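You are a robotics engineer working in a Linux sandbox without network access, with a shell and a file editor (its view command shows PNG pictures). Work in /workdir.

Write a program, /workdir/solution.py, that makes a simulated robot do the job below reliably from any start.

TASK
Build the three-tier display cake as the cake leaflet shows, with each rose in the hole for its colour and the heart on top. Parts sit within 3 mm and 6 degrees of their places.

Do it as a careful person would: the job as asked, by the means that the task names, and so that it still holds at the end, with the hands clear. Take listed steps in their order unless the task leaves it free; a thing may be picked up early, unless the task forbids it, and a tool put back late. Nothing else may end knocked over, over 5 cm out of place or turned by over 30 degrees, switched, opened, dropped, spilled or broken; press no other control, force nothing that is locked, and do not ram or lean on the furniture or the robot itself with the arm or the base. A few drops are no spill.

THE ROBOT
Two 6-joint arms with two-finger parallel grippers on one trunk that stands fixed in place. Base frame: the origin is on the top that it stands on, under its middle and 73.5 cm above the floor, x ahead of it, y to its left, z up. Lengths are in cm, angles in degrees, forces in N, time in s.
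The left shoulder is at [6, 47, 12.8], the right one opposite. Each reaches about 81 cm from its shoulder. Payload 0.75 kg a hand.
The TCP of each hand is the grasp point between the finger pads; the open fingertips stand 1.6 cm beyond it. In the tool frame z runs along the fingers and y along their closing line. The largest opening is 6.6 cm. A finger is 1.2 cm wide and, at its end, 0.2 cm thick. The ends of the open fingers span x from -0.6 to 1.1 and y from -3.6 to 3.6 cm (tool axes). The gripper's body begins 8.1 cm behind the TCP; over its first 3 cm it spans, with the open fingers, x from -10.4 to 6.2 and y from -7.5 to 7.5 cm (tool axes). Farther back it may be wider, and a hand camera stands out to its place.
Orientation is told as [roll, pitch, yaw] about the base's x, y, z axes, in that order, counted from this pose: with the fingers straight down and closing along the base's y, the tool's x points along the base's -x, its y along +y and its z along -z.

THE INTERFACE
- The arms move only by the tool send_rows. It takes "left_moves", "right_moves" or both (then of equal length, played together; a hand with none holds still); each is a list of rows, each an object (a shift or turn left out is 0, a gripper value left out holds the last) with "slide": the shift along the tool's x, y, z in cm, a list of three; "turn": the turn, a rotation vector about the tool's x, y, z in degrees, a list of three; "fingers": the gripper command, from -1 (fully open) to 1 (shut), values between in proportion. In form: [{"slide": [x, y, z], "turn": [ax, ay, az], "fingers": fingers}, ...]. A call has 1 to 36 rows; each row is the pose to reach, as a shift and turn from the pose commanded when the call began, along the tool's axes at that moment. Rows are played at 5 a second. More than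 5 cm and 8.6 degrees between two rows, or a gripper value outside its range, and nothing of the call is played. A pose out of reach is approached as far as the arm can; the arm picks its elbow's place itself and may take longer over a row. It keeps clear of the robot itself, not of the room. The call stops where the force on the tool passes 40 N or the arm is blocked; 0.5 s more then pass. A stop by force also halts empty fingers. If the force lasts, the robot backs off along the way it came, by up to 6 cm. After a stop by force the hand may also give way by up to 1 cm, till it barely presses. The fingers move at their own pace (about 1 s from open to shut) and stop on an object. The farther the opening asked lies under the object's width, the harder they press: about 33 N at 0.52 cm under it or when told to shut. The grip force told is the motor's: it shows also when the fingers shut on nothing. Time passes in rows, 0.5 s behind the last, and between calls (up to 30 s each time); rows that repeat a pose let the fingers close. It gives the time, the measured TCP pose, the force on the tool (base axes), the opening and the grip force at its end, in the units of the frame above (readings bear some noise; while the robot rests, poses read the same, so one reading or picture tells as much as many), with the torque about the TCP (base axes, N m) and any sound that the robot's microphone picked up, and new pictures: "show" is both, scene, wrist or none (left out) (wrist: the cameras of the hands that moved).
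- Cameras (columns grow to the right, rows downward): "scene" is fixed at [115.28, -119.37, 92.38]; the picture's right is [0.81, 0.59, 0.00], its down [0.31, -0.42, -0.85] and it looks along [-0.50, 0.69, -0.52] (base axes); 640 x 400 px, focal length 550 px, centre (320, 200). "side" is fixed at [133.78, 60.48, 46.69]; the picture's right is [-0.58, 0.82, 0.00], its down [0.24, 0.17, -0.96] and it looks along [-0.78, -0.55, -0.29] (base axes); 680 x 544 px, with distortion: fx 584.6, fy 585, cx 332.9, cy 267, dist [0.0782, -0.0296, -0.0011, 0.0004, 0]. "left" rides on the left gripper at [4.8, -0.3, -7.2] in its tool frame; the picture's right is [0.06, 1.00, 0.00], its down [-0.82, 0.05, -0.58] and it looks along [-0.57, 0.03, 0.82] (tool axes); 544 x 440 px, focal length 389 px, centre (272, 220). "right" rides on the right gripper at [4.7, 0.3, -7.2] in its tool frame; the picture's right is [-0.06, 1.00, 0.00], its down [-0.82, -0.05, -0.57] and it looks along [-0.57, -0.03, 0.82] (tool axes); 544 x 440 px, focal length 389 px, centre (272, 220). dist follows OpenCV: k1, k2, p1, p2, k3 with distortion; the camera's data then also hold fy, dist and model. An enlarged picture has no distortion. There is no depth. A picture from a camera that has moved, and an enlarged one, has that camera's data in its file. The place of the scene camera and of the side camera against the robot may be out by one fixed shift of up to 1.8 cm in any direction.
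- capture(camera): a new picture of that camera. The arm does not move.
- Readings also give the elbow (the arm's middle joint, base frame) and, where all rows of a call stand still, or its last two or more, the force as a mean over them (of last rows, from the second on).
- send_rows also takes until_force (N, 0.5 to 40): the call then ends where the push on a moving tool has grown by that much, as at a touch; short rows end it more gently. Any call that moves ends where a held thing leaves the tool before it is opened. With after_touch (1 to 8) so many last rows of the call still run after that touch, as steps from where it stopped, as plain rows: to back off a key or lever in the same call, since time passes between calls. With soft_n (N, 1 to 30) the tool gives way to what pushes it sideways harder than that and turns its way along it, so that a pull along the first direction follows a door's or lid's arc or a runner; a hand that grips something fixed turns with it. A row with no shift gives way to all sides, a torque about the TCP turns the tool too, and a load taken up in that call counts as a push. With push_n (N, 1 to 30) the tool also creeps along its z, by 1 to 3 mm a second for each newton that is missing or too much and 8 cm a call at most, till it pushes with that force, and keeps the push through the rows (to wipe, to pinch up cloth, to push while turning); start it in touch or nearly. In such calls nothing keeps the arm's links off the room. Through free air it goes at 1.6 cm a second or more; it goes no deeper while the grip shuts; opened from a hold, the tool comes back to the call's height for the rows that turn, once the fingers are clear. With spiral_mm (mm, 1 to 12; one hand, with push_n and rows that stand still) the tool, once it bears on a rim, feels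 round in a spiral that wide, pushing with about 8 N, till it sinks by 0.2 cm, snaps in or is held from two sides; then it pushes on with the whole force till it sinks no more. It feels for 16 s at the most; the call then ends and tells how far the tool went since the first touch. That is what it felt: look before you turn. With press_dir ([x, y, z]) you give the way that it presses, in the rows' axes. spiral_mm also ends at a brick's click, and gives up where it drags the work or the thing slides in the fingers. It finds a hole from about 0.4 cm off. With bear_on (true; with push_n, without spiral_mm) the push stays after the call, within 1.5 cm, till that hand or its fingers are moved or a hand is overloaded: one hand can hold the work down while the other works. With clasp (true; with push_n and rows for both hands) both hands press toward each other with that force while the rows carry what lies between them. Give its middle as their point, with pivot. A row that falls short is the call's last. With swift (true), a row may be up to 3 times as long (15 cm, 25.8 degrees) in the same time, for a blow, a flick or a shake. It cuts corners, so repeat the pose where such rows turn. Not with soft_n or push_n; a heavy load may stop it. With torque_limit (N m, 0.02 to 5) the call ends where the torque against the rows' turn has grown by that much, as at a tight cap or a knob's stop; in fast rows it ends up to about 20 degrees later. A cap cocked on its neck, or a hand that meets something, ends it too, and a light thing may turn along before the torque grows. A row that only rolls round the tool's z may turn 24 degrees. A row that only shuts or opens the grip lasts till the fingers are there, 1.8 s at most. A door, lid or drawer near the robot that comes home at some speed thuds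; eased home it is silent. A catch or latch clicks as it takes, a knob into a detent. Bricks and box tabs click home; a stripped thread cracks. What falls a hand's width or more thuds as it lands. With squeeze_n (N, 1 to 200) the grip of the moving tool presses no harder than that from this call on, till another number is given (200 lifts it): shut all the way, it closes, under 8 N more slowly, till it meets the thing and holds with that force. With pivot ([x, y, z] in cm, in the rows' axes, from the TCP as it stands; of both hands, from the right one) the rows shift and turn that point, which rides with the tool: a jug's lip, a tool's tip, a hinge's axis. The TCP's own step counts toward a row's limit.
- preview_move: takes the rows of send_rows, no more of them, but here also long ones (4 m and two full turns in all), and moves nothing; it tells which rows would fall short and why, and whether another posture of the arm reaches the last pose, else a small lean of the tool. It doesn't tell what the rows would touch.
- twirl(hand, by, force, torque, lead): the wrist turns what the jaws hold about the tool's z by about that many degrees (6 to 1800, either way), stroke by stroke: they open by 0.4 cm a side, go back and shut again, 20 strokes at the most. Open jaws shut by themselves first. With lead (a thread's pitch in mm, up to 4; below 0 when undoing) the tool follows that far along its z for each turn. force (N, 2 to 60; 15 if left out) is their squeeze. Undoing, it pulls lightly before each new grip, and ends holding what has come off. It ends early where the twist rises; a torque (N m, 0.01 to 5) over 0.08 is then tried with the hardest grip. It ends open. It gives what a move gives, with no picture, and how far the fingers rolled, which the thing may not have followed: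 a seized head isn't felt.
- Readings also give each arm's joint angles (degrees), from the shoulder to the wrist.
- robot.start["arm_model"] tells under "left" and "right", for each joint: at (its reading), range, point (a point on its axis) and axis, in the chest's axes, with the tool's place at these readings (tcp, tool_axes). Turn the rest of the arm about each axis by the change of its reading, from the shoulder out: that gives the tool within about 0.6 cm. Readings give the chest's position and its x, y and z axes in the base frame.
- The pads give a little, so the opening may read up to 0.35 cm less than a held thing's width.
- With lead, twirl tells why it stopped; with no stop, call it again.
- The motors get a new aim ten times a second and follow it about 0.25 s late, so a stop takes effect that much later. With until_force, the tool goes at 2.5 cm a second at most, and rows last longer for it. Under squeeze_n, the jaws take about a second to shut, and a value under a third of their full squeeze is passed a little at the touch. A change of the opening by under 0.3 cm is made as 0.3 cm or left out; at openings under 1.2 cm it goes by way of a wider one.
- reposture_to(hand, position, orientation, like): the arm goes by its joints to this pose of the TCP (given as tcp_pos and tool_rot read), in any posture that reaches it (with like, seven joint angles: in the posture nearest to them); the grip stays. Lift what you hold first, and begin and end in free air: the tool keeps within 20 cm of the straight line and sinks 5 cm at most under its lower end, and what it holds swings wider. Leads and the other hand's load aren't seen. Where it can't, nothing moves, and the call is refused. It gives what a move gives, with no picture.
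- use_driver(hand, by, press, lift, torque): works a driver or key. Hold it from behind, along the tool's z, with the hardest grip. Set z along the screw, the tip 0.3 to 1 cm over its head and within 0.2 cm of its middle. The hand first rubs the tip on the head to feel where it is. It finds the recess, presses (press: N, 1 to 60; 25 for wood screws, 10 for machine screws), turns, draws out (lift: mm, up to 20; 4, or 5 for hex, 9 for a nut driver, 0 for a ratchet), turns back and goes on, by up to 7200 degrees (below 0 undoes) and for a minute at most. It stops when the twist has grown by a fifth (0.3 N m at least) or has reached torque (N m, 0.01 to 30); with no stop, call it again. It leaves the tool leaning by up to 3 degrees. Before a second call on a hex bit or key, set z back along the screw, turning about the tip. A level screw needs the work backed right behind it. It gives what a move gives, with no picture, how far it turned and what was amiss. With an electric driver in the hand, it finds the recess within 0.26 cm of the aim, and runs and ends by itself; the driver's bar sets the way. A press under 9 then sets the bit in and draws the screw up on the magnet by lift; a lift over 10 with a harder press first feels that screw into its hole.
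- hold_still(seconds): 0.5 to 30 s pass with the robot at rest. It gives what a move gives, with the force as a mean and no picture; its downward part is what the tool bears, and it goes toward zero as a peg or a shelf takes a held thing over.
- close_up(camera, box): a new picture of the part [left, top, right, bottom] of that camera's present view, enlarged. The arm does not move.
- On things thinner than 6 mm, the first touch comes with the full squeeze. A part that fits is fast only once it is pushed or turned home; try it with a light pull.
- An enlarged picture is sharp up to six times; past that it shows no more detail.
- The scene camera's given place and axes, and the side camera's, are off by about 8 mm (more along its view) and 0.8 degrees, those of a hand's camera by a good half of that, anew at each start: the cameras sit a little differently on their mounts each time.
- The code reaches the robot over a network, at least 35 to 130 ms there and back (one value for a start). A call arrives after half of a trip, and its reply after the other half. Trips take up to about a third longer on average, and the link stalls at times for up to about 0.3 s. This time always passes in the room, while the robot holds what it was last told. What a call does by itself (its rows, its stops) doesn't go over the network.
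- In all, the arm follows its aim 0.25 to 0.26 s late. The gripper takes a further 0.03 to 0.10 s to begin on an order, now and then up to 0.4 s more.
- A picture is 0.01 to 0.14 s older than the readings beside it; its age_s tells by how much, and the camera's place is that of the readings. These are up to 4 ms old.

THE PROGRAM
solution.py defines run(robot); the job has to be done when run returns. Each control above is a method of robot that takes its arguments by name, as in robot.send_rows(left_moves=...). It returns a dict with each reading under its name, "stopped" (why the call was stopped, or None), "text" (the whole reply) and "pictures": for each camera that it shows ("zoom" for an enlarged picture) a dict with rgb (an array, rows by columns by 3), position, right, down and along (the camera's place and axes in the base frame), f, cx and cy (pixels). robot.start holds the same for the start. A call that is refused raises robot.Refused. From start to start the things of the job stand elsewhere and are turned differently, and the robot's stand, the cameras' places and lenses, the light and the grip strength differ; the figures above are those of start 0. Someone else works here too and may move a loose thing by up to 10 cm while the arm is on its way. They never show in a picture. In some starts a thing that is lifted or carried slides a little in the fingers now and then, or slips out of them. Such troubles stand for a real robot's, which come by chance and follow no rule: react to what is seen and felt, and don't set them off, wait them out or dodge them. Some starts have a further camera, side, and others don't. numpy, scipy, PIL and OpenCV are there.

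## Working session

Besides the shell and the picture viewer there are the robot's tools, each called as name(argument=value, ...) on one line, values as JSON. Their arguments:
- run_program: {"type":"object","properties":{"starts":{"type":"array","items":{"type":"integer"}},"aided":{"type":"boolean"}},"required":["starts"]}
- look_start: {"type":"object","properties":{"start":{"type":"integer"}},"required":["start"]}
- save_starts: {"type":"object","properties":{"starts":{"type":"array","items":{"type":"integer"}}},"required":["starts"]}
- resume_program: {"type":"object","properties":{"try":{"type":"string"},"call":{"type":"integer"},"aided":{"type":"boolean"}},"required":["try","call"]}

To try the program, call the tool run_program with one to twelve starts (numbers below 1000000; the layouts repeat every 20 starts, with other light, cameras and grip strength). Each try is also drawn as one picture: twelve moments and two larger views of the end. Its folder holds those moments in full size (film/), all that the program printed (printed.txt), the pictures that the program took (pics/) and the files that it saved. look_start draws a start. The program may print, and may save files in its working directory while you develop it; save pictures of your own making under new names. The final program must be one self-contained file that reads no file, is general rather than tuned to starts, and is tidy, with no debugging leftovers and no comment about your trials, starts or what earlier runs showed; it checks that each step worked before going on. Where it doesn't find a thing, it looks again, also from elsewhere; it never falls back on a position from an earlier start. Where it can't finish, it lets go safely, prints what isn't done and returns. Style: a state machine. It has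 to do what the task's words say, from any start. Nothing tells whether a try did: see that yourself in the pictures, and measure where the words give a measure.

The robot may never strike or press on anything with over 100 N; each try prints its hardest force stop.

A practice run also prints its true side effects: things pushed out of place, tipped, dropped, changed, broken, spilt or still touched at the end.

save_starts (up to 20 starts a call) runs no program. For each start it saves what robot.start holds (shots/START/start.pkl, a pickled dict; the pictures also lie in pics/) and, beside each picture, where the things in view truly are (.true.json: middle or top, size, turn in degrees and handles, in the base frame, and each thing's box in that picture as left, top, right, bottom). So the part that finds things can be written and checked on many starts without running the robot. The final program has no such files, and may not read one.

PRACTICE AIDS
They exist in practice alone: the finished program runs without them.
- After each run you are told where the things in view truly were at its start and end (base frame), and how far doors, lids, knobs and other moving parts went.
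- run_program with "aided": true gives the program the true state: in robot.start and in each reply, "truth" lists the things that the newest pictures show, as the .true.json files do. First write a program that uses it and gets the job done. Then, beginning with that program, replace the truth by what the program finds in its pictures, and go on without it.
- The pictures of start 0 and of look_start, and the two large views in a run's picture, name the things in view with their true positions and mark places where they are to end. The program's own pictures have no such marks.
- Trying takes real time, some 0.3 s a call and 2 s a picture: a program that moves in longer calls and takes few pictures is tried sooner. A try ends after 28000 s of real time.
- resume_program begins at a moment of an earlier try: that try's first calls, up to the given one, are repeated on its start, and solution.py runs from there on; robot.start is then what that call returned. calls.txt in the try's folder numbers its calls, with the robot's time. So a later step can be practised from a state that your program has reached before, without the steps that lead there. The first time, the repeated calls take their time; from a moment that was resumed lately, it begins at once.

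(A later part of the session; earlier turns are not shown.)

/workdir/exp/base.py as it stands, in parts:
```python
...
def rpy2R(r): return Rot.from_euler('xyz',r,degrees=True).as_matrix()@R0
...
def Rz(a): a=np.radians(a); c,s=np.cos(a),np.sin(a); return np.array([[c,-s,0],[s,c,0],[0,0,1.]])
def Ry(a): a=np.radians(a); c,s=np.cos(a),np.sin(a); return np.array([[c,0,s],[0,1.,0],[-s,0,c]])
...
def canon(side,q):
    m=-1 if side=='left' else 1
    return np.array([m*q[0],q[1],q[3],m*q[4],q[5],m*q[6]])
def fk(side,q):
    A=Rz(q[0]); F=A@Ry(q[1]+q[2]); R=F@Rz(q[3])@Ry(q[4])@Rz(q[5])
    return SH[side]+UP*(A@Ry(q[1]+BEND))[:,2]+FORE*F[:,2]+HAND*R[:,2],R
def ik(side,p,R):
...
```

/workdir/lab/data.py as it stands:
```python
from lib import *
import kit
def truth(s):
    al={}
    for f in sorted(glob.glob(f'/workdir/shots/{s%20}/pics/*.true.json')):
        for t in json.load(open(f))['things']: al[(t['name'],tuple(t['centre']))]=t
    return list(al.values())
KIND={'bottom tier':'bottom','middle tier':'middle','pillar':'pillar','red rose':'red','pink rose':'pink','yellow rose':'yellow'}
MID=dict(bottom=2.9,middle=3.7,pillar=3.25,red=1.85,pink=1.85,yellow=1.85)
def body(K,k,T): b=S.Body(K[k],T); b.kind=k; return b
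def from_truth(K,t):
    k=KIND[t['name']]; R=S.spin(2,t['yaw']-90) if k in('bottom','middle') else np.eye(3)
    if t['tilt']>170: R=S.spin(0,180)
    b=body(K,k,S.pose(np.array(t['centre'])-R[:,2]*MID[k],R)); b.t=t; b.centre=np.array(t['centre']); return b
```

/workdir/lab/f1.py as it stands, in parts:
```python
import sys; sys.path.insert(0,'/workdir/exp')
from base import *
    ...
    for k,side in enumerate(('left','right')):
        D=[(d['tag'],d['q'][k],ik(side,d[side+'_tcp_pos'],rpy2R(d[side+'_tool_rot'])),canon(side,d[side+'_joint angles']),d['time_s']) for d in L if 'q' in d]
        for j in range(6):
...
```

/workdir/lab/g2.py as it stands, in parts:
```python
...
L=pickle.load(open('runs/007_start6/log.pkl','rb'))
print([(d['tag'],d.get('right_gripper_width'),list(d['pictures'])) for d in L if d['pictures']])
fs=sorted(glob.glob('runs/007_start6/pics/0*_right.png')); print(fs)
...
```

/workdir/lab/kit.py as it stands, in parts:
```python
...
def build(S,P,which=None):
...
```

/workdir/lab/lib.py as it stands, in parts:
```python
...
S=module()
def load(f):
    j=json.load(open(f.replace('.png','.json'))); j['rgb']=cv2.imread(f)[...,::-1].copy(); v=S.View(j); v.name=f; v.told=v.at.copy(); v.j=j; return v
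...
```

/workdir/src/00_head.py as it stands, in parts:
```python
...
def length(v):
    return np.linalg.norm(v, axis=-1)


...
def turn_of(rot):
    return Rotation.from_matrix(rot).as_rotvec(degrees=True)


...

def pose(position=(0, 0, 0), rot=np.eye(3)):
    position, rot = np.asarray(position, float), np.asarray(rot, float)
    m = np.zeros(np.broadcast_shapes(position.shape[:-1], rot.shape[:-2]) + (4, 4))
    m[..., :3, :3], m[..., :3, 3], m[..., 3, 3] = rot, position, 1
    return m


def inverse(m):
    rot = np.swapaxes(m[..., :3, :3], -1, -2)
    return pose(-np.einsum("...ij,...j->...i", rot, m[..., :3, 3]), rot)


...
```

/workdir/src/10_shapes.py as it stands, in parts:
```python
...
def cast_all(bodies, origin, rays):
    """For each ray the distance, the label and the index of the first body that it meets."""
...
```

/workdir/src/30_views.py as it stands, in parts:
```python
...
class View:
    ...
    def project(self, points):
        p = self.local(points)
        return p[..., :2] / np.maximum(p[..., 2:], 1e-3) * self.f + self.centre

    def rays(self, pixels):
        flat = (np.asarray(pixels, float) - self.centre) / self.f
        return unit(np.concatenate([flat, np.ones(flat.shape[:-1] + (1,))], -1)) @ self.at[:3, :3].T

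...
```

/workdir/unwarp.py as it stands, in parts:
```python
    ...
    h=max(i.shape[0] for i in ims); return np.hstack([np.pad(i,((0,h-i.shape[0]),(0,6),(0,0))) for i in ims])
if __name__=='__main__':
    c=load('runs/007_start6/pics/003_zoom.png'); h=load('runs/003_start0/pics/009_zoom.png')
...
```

View /workdir/v/a.png

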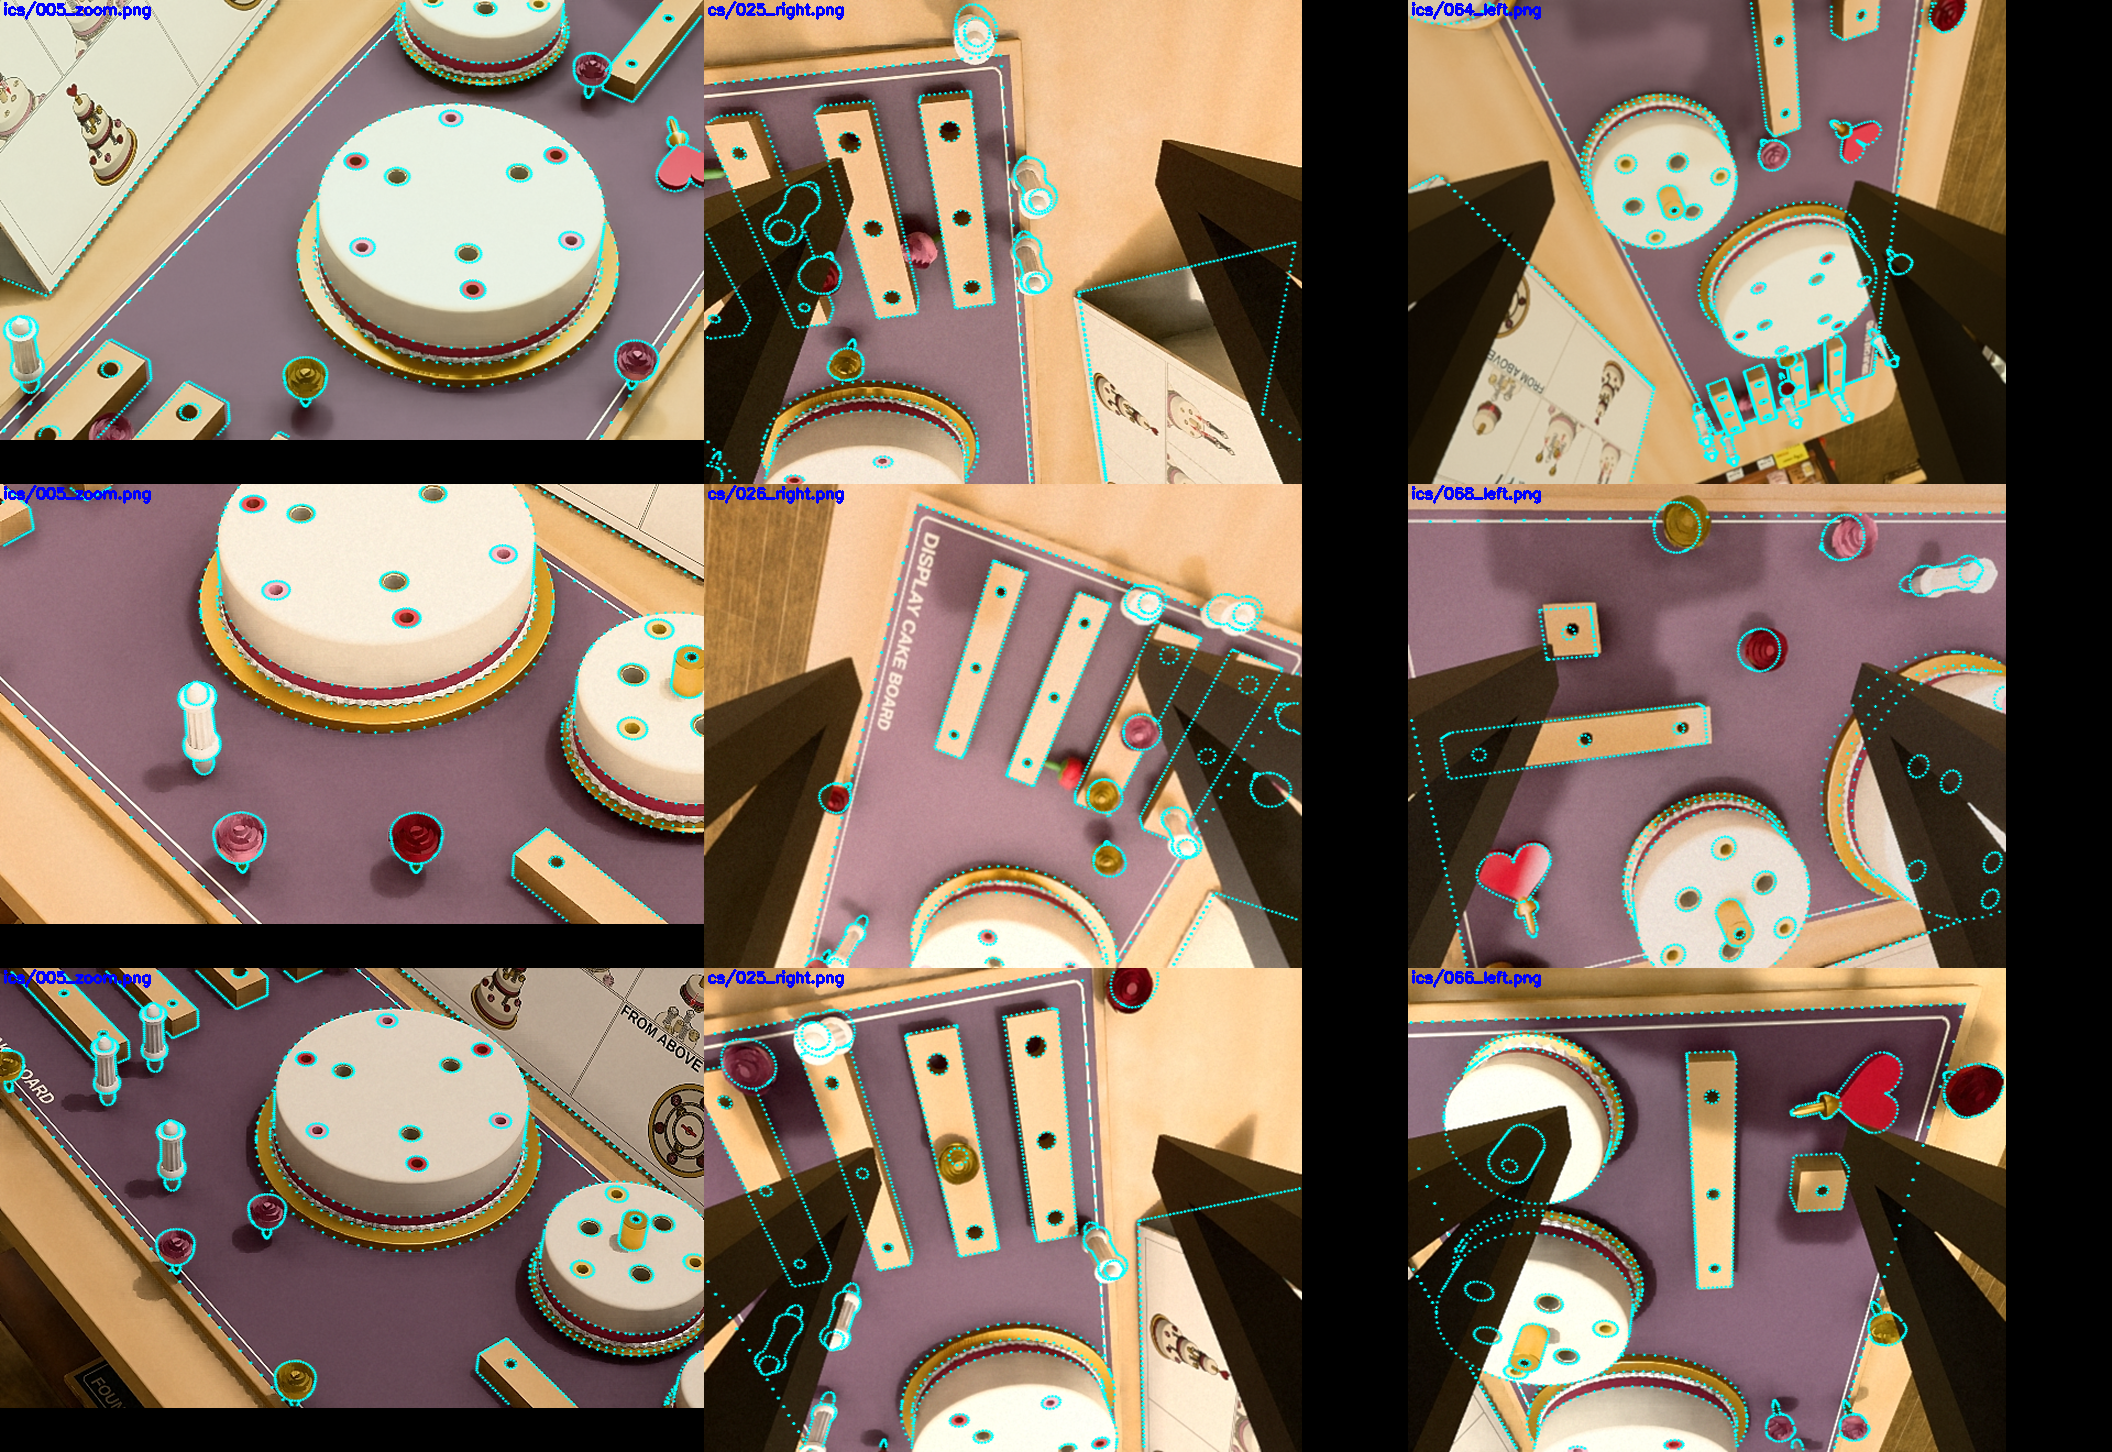

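```bash
cd /workdir && python3 - <<'E'
import pickle,json
P,sc=pickle.load(open('lab/g3.pkl','rb'))
P={k:round(float(v),3) for k,v in P.items()}
P.update(my=37.1,my1=37.1,ry=27.4,b_pil=4.6,b_rose=7.6,m_pil=2.9,m_rose=4.4,pitch=6.0,b_top=5.8,p_z9=6.5,r_z7=3.68)
json.dump(P,open('lab/kit.json','w'))
E
cat > lab/em3.py <<'E'
from data import *
sys.path.insert(0,'/workdir/exp'); import base
P,sc=pickle.load(open('/workdir/lab/g3.pkl','rb'))
D={}
for s,(cams,B) in zip((2,6,7),sc):
    L=pickle.load(open(f'/workdir/runs/005_start{s}/log.pkl','rb'))
    for f,T in cams.items():
        side=f.split('_')[-1][:-4]
        if side not in('left','right'): continue
        j=json.load(open(f.replace('.png','.json')))
        for d in L:
            if side in d['pictures'] and np.abs(np.array(d['pictures'][side]['position'])-j['position']).max()<.02:
                Tt=S.pose(d[side+'_tcp_pos'],base.rpy2R(d[side+'_tool_rot'])); c=d['pictures'][side]
                told=S.pose(c['position'],S.Rotation.from_matrix(np.column_stack([c['right'],c['down'],c['along']])).as_matrix())
                M=S.inverse(Tt)@told; true=T@S.inverse(M); E=S.inverse(Tt)@true
                D.setdefault((s,side),[]).append((base.canon(side,d[side+'_joint angles']),Tt,np.r_[E[:3,3],S.turn_of(E[:3,:3])],M))
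pickle.dump(D,open('/workdir/lab/em3.pkl','wb'))
if __name__=='__main__':
  for k in((7,'right'),(7,'left')):
    print(k,D[k][0][3][:3].ravel().round(3),np.std([d[3][:3].ravel() for d in D[k]],0).max())
    for q,T,e,M in sorted(D[k],key=lambda d:d[0][5]): print(q.round(0),'tool',e,'base',T[:3,:3]@e[:3],T[:3,:3]@e[3:],round(S.length(e[3:]),1))
E
python3 lab/em3.py
```

```text
(7, 'right') [-0.06 -0.82 -0.57  4.96  1.   -0.05 -0.04  0.34  0.   -0.57  0.82 -7.13] 0.02054764098218687
[  -4.   -2.  108.   30.   59. -162.] tool [-0.08 -0.36  0.36 -1.07  0.77 -1.78] base [ 0.22  0.45 -0.12] [-1.8  -0.67  1.11] 2.2
[   0.   -1.   99.   11.   53. -155.] tool [-0.38 -0.43  0.17  0.12  1.69 -1.81] base [-0.05  0.59 -0.11] [-1.44 -1.77  0.97] 2.5
[  10.   -9.  113.   13.   46. -142.] tool [-0.04 -0.56  0.15 -0.24  1.15 -2.11] base [0.29 0.49 0.13] [-1.68 -1.25  1.21] 2.4
[  13.   12.   81.    6.   85. -126.] tool [ 0.11 -0.43  0.09 -0.2   2.69 -0.73] base [ 0.37  0.26 -0.06] [-1.94 -1.95  0.51] 2.8
[  29.   18.   64.   -7.   89. -123.] tool [ 0.09 -0.54 -0.12 -0.1   2.74 -0.38] base [0.31 0.44 0.17] [-1.44 -2.36  0.2 ] 2.8
[  -4.   -2.  111.   16.   53. -123.] tool [-0.22 -0.41  0.19 -0.06  1.66 -1.99] base [ 0.34  0.38 -0.  ] [-2.13 -0.87  1.19] 2.6
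[  20.   38.   48.    0.  103. -116.] tool [-0.06 -0.5  -0.13  0.08  3.24  0.26] base [0.33 0.4  0.06] [-2.21 -2.38  0.21] 3.3
[  20.   32.   47.    2.  108. -112.] tool [-0.01 -0.53  0.07  0.14  2.77  0.25] base [ 0.38  0.36 -0.12] [-1.98 -1.96  0.03] 2.8
[  38.    8.   74.  -17.   84. -101.] tool [ 0.1  -0.48 -0.16  0.98  2.63 -0.52] base [0.31 0.31 0.27] [-1.16 -2.58  0.34] 2.9
[   2.   23.   51.    0.  108. -101.] tool [-0.22 -0.46 -0.04  0.57  2.85  0.31] base [0.41 0.32 0.02] [-2.68 -1.16 -0.16] 2.9
[ 20.  18.  60. -14.  95. -96.] tool [-0.34 -0.33 -0.34  1.33  3.2   0.04] base [0.1  0.5  0.28] [-2.38 -2.52 -0.07] 3.5
[ -3.  21.  52.  12. 120. -91.] tool [-0.08 -0.43  0.23  0.8   2.69  0.77] base [ 0.38  0.15 -0.28] [-2.77 -0.79 -0.39] 2.9
[ 20.   6.  84.  -1.  99. -65.] tool [-0.08 -0.7  -0.17  1.72  2.72 -0.12] base [0.72 0.03 0.07] [-2.82 -1.43  0.62] 3.2
[ 42. -32. 137. -47.  40. -62.] tool [-0.11 -1.04 -0.09  2.35  1.43 -1.8 ] base [0.35 0.75 0.66] [-1.02 -2.82  1.33] 3.3
[ 25.   5.  78. -10. 106. -58.] tool [-0.31 -0.19 -0.14  3.1   2.51  0.8 ] base [0.25 0.3  0.05] [-3.01 -2.74  0.03] 4.1
[ 17.  -6.  90.   3.  84. -52.] tool [-0.   -0.32  0.1   2.65  1.85 -0.71] base [ 0.31 -0.1  -0.06] [-2.74 -1.84  0.07] 3.3
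[ 46. -26. 120. -40.  68. -50.] tool [-0.24 -0.91 -0.28  2.92  1.83 -0.85] base [0.47 0.58 0.64] [-1.51 -3.15  0.62] 3.6
[ 20.   7.  83.  -4.  94. -42.] tool [-0.08 -0.29 -0.03  3.4   1.64 -0.22] base [ 0.29 -0.07  0.03] [-3.05 -2.17  0.52] 3.8
[ 10. -15. 116.  15.  66. -35.] tool [ 0.   -0.2   0.2   2.68  1.29 -1.43] base [ 0.17 -0.1  -0.21] [-3.07 -1.02  0.63] 3.3
[ 18. -23. 113.  23.  69.  74.] tool [ 0.17 -0.23  0.38  1.26 -1.88 -1.45] base [-0.19  0.22 -0.38] [-2.53 -0.37  0.82] 2.7
[ 43.  13.  73.  -6.  76. 148.] tool [ 0.51 -0.28 -0.09 -1.37 -0.47 -1.09] base [-0.17  0.55  0.11] [-1.07 -1.32  0.64] 1.8
[ 16.  -7. 112.  31.  51. 149.] tool [ 0.08 -0.43  0.39 -0.38 -0.55 -2.17] base [-0.07  0.56 -0.16] [-1.28 -0.81  1.69] 2.3
(7, 'left') [ 0.06 -0.82 -0.57  4.82  1.    0.05  0.03 -0.34  0.   -0.57  0.82 -7.08] 0.016432134433028878
[ -40.   16.   86.    4.   68. -107.] tool [-0.22  0.11 -0.74  1.78  0.05  1.91] base [-0.14  0.28  0.71] [-0.43 -1.71 -1.93] 2.6
[-24.  12.  69.   4. 106.  10.] tool [ 0.38 -0.32 -0.76 -2.67 -1.55  0.25] base [-0.43 -0.13  0.78] [ 1.34 -2.71 -0.64] 3.1
[-28. -11. 105.   0.  74.  33.] tool [-0.15  0.09 -0.61 -1.5   0.58  1.44] base [ 0.03 -0.03  0.64] [ 1.47 -1.16 -1.08] 2.2
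[-27.  -6.  89.   4.  96.  61.] tool [-0.11  0.18 -0.63 -1.08  1.24  0.82] base [ 0.15 -0.13  0.64] [ 1.33 -1.   -0.8 ] 1.8
[-10. -10. 103.   4.  77.  78.] tool [-0.15 -0.03 -0.67 -0.74  1.45  1.3 ] base [-0.14 -0.17  0.65] [ 1.67 -0.67 -1.05] 2.1
[-16.  17.  78.  -1.  82.  78.] tool [-0.22 -0.11 -0.71 -1.09  1.74  1.14] base [-0.15 -0.2   0.71] [ 1.71 -1.22 -1.05] 2.3
[-14.   8.  80.  -2.  95.  78.] tool [-0.17 -0.07 -0.59 -0.79  1.61  0.72] base [-0.04 -0.16  0.6 ] [ 1.53 -0.87 -0.8 ] 1.9
[-25.  -6. 108.   6.  66.  78.] tool [-0.22  0.09 -0.68 -0.75  1.3   1.62] base [-0.12 -0.23  0.67] [ 1.37 -1.07 -1.36] 2.2
[-36.   4. 105.  30.  46.  80.] tool [-0.59  0.06 -1.14 -1.83  2.48  1.76] base [-0.95 -0.5   0.71] [ 1.54 -2.98 -1.14] 3.5
[-50.  -2. 109.  46.  44.  81.] tool [-0.18  0.46 -0.79 -0.68  0.75  1.94] base [-0.6  -0.42  0.59] [ 1.16 -1.15 -1.46] 2.2
[-22. -21. 120.  19.  58.  84.] tool [-0.2   0.21 -0.81 -0.46  1.12  1.79] base [-0.28 -0.35  0.73] [ 1.62 -0.71 -1.25] 2.2
[-12.  11.  68.   1. 104.  88.] tool [-0.24 -0.08 -0.62 -0.52  1.62  0.44] base [-0.08 -0.24  0.62] [ 1.49 -0.77 -0.55] 1.8
[-11.  -5.  87. -10.  81.  95.] tool [-0.11 -0.07 -0.49 -0.21  1.77  1.31] base [-0.22  0.03  0.45] [ 1.9  -0.91 -0.67] 2.2
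[-39.   6.  90.  22.  65.  98.] tool [-0.28 -0.31 -1.16 -1.82  2.08  0.99] base [-0.92  0.02  0.83] [ 0.35 -2.69 -1.11] 2.9
[-24.  25.  66.  10.  77.  98.] tool [ 0.04 -0.12 -0.26 -1.86 -0.95  1.2 ] base [-0.14  0.08  0.24] [-1.45 -0.94 -1.68] 2.4
[-25.  25.  46.   5. 100. 101.] tool [-0.33 -0.02 -0.75 -0.13  1.72  0.56] base [-0.34 -0.27  0.7 ] [ 1.42 -1.08 -0.33] 1.8
[-21.  24.  68.  -4.  71. 146.] tool [-0.26  0.19 -0.77  1.24  1.27  1.66] base [-0.39 -0.12  0.73] [ 1.84 -1.18 -1.05] 2.4
[-24.  19.  71.  -9.  64. 160.] tool [-0.5   0.57 -1.16  0.97  1.91  2.89] base [-0.93 -0.19  1.01] [ 1.74 -2.7  -1.62] 3.6
```

```bash
cd /workdir && cat > lab/f2.py <<'E'
from data import *
sys.path.insert(0,'/workdir/exp'); import base
K=kit.build(S,kit.P)
P,sc=pickle.load(open('/workdir/lab/g3.pkl','rb'))
s=7; B=[body(K,k,T) for k,T in sc[2][1]]
L=[d for d in pickle.load(open(f'/workdir/runs/008_start{s}/log.pkl','rb')) if d['pictures']]
for side in('left','right'):
    fs=sorted(glob.glob(f'/workdir/runs/008_start{s}/pics/*_{side}.png'))[1:]
    for a in(0,8):
        v0=load(fs[a]); g0=cv2.cvtColor(v0.rgb,cv2.COLOR_RGB2GRAY)
        m=cv2.erode((cv2.GaussianBlur(g0,(0,0),2)>60).astype(np.uint8),np.ones((25,25)))
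        p0=cv2.goodFeaturesToTrack(g0,150,.03,8,mask=m)
        far=S.cast_all(B,v0.eye,v0.rays(p0[:,0]))[0]; ok=np.isfinite(far); p0=p0[ok]; X=v0.eye+v0.rays(p0[:,0])*far[ok,None]
        for f,d in zip(fs[a+1:a+8],L[a+1:a+8]):
            v=load(f); g=cv2.cvtColor(v.rgb,cv2.COLOR_RGB2GRAY)
            p1,st,_=cv2.calcOpticalFlowPyrLK(g0,g,p0,v.project(X).astype(np.float32)[:,None].copy(),winSize=(15,15),maxLevel=1,flags=cv2.OPTFLOW_USE_INITIAL_FLOW)
            e=p1[:,0]-v.project(X); mv=v.project(X)-p0[:,0]
            print(side,d['tag'],'moved px',np.median(mv,0),'unexplained px',np.median(e,0),'spread',np.median(np.abs(e-np.median(e,0)),0),'px/cm',(v.f/np.median(far[ok])).round(1),d['pictures'][side].get('age_s'))
st=pickle.load(open('/workdir/shots/0/start.pkl','rb')); print(st['arm_model']['right'])
print(np.array([[*pickle.load(open(f'/workdir/shots/{s}/start.pkl','rb'))['chest position'],*pickle.load(open(f'/workdir/shots/{s}/start.pkl','rb'))['arm_model']['right']['joints'][1]['point']] for s in range(0,20,4)]) if 'joints' in st['arm_model']['right'] else '')
E
python3 lab/f2.py
```

```text
left tri0 moved px [-28.92 -15.47] unexplained px [0. 0.] spread [2.03 1.14] px/cm 12.5 0.103
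left tri0 moved px [-5.52 -0.71] unexplained px [-0.16 -0.07] spread [0.45 0.39] px/cm 12.5 0.109
left tri0 moved px [43.55 16.74] unexplained px [-4.16 -3.55] spread [2.01 1.11] px/cm 12.5 0.118
left tri0 moved px [ 8.44 -0.51] unexplained px [ 1.15 -0.51] spread [0.43 0.37] px/cm 12.5 0.111
left wait0 moved px [32.77  9.14] unexplained px [-0.04 -1.08] spread [1.02 0.63] px/cm 12.5 0.099
left wait0 moved px [ 12.98 -14.64] unexplained px [-0.74 -0.53] spread [0.45 0.49] px/cm 12.5 0.107
left wait0 moved px [ 7.83 21.23] unexplained px [ 0.52 -1.16] spread [0.64 0.47] px/cm 12.5 0.118
left tri1 moved px [-27.07 -13.15] unexplained px [1.02 2.58] spread [1.31 1.46] px/cm 12.4 0.108
left tri1 moved px [ 0.41 -0.77] unexplained px [-0.97  0.05] spread [0.26 0.17] px/cm 12.4 0.117
left tri1 moved px [32.57  7.79] unexplained px [-2.01 -1.65] spread [2.07 1.36] px/cm 12.4 0.113
left tri1 moved px [ 7.61 -7.7 ] unexplained px [ 0.3  -0.21] spread [0.35 0.4 ] px/cm 12.4 0.109
left wait1 moved px [10.58 17.73] unexplained px [ 0.3  -0.88] spread [0.66 0.59] px/cm 12.4 0.097
left wait1 moved px [-11.81   5.44] unexplained px [0.02 0.26] spread [0.35 0.46] px/cm 12.4 0.096
left wait1 moved px [35.79  3.59] unexplained px [-0.59 -1.35] spread [1.78 1.1 ] px/cm 12.4 0.094
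right tri0 moved px [-29.81 -25.37] unexplained px [ 0.03 -0.11] spread [1.4  0.86] px/cm 12.5 0.112
right tri0 moved px [-7.04  0.01] unexplained px [-0.47 -0.39] spread [0.19 0.2 ] px/cm 12.5 0.084
right tri0 moved px [21.56 22.22] unexplained px [-0.45  0.26] spread [0.81 0.56] px/cm 12.5 0.094
right tri0 moved px [ 2.04 -3.69] unexplained px [0.51 0.09] spread [0.27 0.17] px/cm 12.5 0.086
right wait0 moved px [21.97  8.7 ] unexplained px [-0.1   0.63] spread [0.52 0.2 ] px/cm 12.5 0.108
right wait0 moved px [  6.24 -17.26] unexplained px [0.84 0.91] spread [0.51 0.57] px/cm 12.5 0.116
right wait0 moved px [1.39 8.34] unexplained px [0.2  0.32] spread [0.3  0.19] px/cm 12.5 0.094
right tri1 moved px [-22.4  -34.18] unexplained px [ 0.24 -0.6 ] spread [1.14 0.95] px/cm 15.6 0.117
right tri1 moved px [-8.89 -2.13] unexplained px [ 0.41 -0.84] spread [0.49 0.34] px/cm 15.6 0.093
right tri1 moved px [13.9  21.34] unexplained px [0.79 0.51] spread [1.91 1.53] px/cm 15.6 0.089
right tri1 moved px [ 2.04 -6.17] unexplained px [ 1.26 -0.  ] spread [0.81 0.69] px/cm 15.6 0.085
right wait1 moved px [-7.52 22.14] unexplained px [ 0.55 -0.49] spread [0.78 1.19] px/cm 15.6 0.106
right wait1 moved px [-22.72  10.62] unexplained px [ 0.72 -1.9 ] spread [1.47 1.45] px/cm 15.6 0.104
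right wait1 moved px [15.74 12.28] unexplained px [0.85 0.79] spread [1.78 1.19] px/cm 15.6 0.102
{'at': [-39.52, 2.8, 0.0, 77.98, -0.14, 100.85, -39.33], 'range': [[-175.0, 175.0], [-104.0, 70.0], [0.0, 0.0], [2.0, 178.0], [-175.0, 175.0], [-105.0, 126.0], [-175.0, 175.0]], 'point': [[6.0, -47.0, -4.8], [6.0, -47.0, 0.0], [6.0, -47.0, 0.0], [11.72, -51.72, 29.68], [26.95, -64.28, 32.88], [34.56, -70.56, 34.48], [34.32, -70.39, 24.01]], 'axis': [[0.0, 0.0, 1.0], [0.6363, 0.7714, 0.0], [0.0, 0.0, 0.0], [0.6363, 0.7714, 0.0], [0.7615, -0.6281, 0.1602], [0.6366, 0.7712, -0.0024], [-0.0235, 0.0163, -0.9996]], 'slides': [False, False, False, False, False, False, False], 'tcp': [34.1, -70.24, 14.52], 'tool_axes': [[-0.9997, 0.0043, 0.0228], [0.0047, 0.9999, 0.0162], [-0.0227, 0.0163, -0.9996]]}
```

```bash
cd /workdir && cat > lab/f3.py <<'E'
import sys,glob; sys.path.insert(0,'/workdir/exp')
from base import *
np.set_printoptions(linewidth=200,suppress=True,precision=3)
X=[];Y=[]
for f in glob.glob('/workdir/runs/00[4578]*/log.pkl'):
    L=pickle.load(open(f,'rb')); prev={}
    for d in L:
        if 'p' not in d or 'side' not in d: continue
        s=d['side']; c=ik(s,d['p'],d['R']); q=ik(s,d[s+'_tcp_pos'],rpy2R(d[s+'_tool_rot']))
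        if c is None or q is None: prev.pop(s,None); continue
        if s in prev and d['tag']=='rows' and 'reach' not in d['text'] and q[4]>15 and np.abs(q-c).max()<4:
            X.append((q,np.tanh((q-prev[s])/2),fk(s,q)[1])); Y.append(q-c)
        prev[s]=q
q=np.array([x[0] for x in X]); dr=np.array([x[1] for x in X]); R=np.array([x[2] for x in X]); Y=np.array(Y); print(len(Y))
r=np.radians; A=np.array([Rz(-a[0])@b for a,b in zip(q,R)]); u=np.sin(r(q[:,1]+11.31)); f=np.sin(r(q[:,1]+q[:,2])); h=A[:,0,2]; 
F=[[q[:,0]*0],[u,f,h],[f,h],[A[:,1,2]*f],[np.array([np.cross((Rz(a[0])@Ry(a[1]+a[2])@Rz(a[3]))[:,1],b[:,2])[2] for a,b in zip(q,R)])],[R[:,2,1]]]
for j in range(6):
    M=np.column_stack([np.ones(len(Y)),dr[:,j]]+F[j]); c=np.linalg.lstsq(M,Y[:,j],rcond=None)[0]; print(j,c,'res',(Y[:,j]-M@c).std().round(2),Y[:,j].std().round(2))
import pickle
print(np.array([[*(d:=pickle.load(open(f'/workdir/shots/{s}/start.pkl','rb')))['chest position'],*d['arm_model']['right']['point'][1],*d['arm_model']['left']['point'][1]] for s in range(0,20,3)]))
E
python3 lab/f3.py; head -8 runs/008_start7/calls.txt | cut -c1-200; ls runs/008_start7/pics | head -14
```

```text
204
0 [-0.014 -0.294  0.   ] res 0.19 0.33
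1 [ 0.785 -0.65   1.021 -0.181 -0.221] res 0.27 0.57
2 [ 1.781 -0.498 -1.328  0.33 ] res 0.33 0.55
3 [ 0.005 -0.137 -0.566] res 0.16 0.26
4 [ 0.064 -0.116 -0.204] res 0.25 0.28
5 [-0.02  -0.366  0.05 ] res 0.22 0.42
[[ -0.01  -0.01  12.8    6.   -47.     0.     6.    47.     0.  ]
 [ -0.01  -0.02  12.8    6.   -47.     0.     6.    47.     0.  ]
 [  0.02   0.    12.79   6.   -47.     0.     6.    47.     0.  ]
 [ -0.01   0.01  12.8    6.   -47.     0.     6.    47.     0.  ]
 [ -0.02  -0.01  12.8    6.   -47.     0.     6.    47.     0.  ]
 [  0.01  -0.01  12.8    6.   -47.     0.     6.    47.     0.  ]
 [  0.01  -0.02  12.8    6.   -47.     0.     6.    47.     0.  ]]
1 1.4 s reposture_to
2 3.2 s reposture_to
3 5.0 s send_rows
4 7.2 s send_rows
5 8.9 s send_rows
6 9.7 s send_rows
7 10.5 s send_rows
8 11.2 s send_rows
000_left.json
000_left.png
000_right.json
000_right.png
000_scene.json
000_scene.png
000_side.json
000_side.png
006_left.json
006_left.png
006_right.json
006_right.png
016_left.json
016_left.png
```

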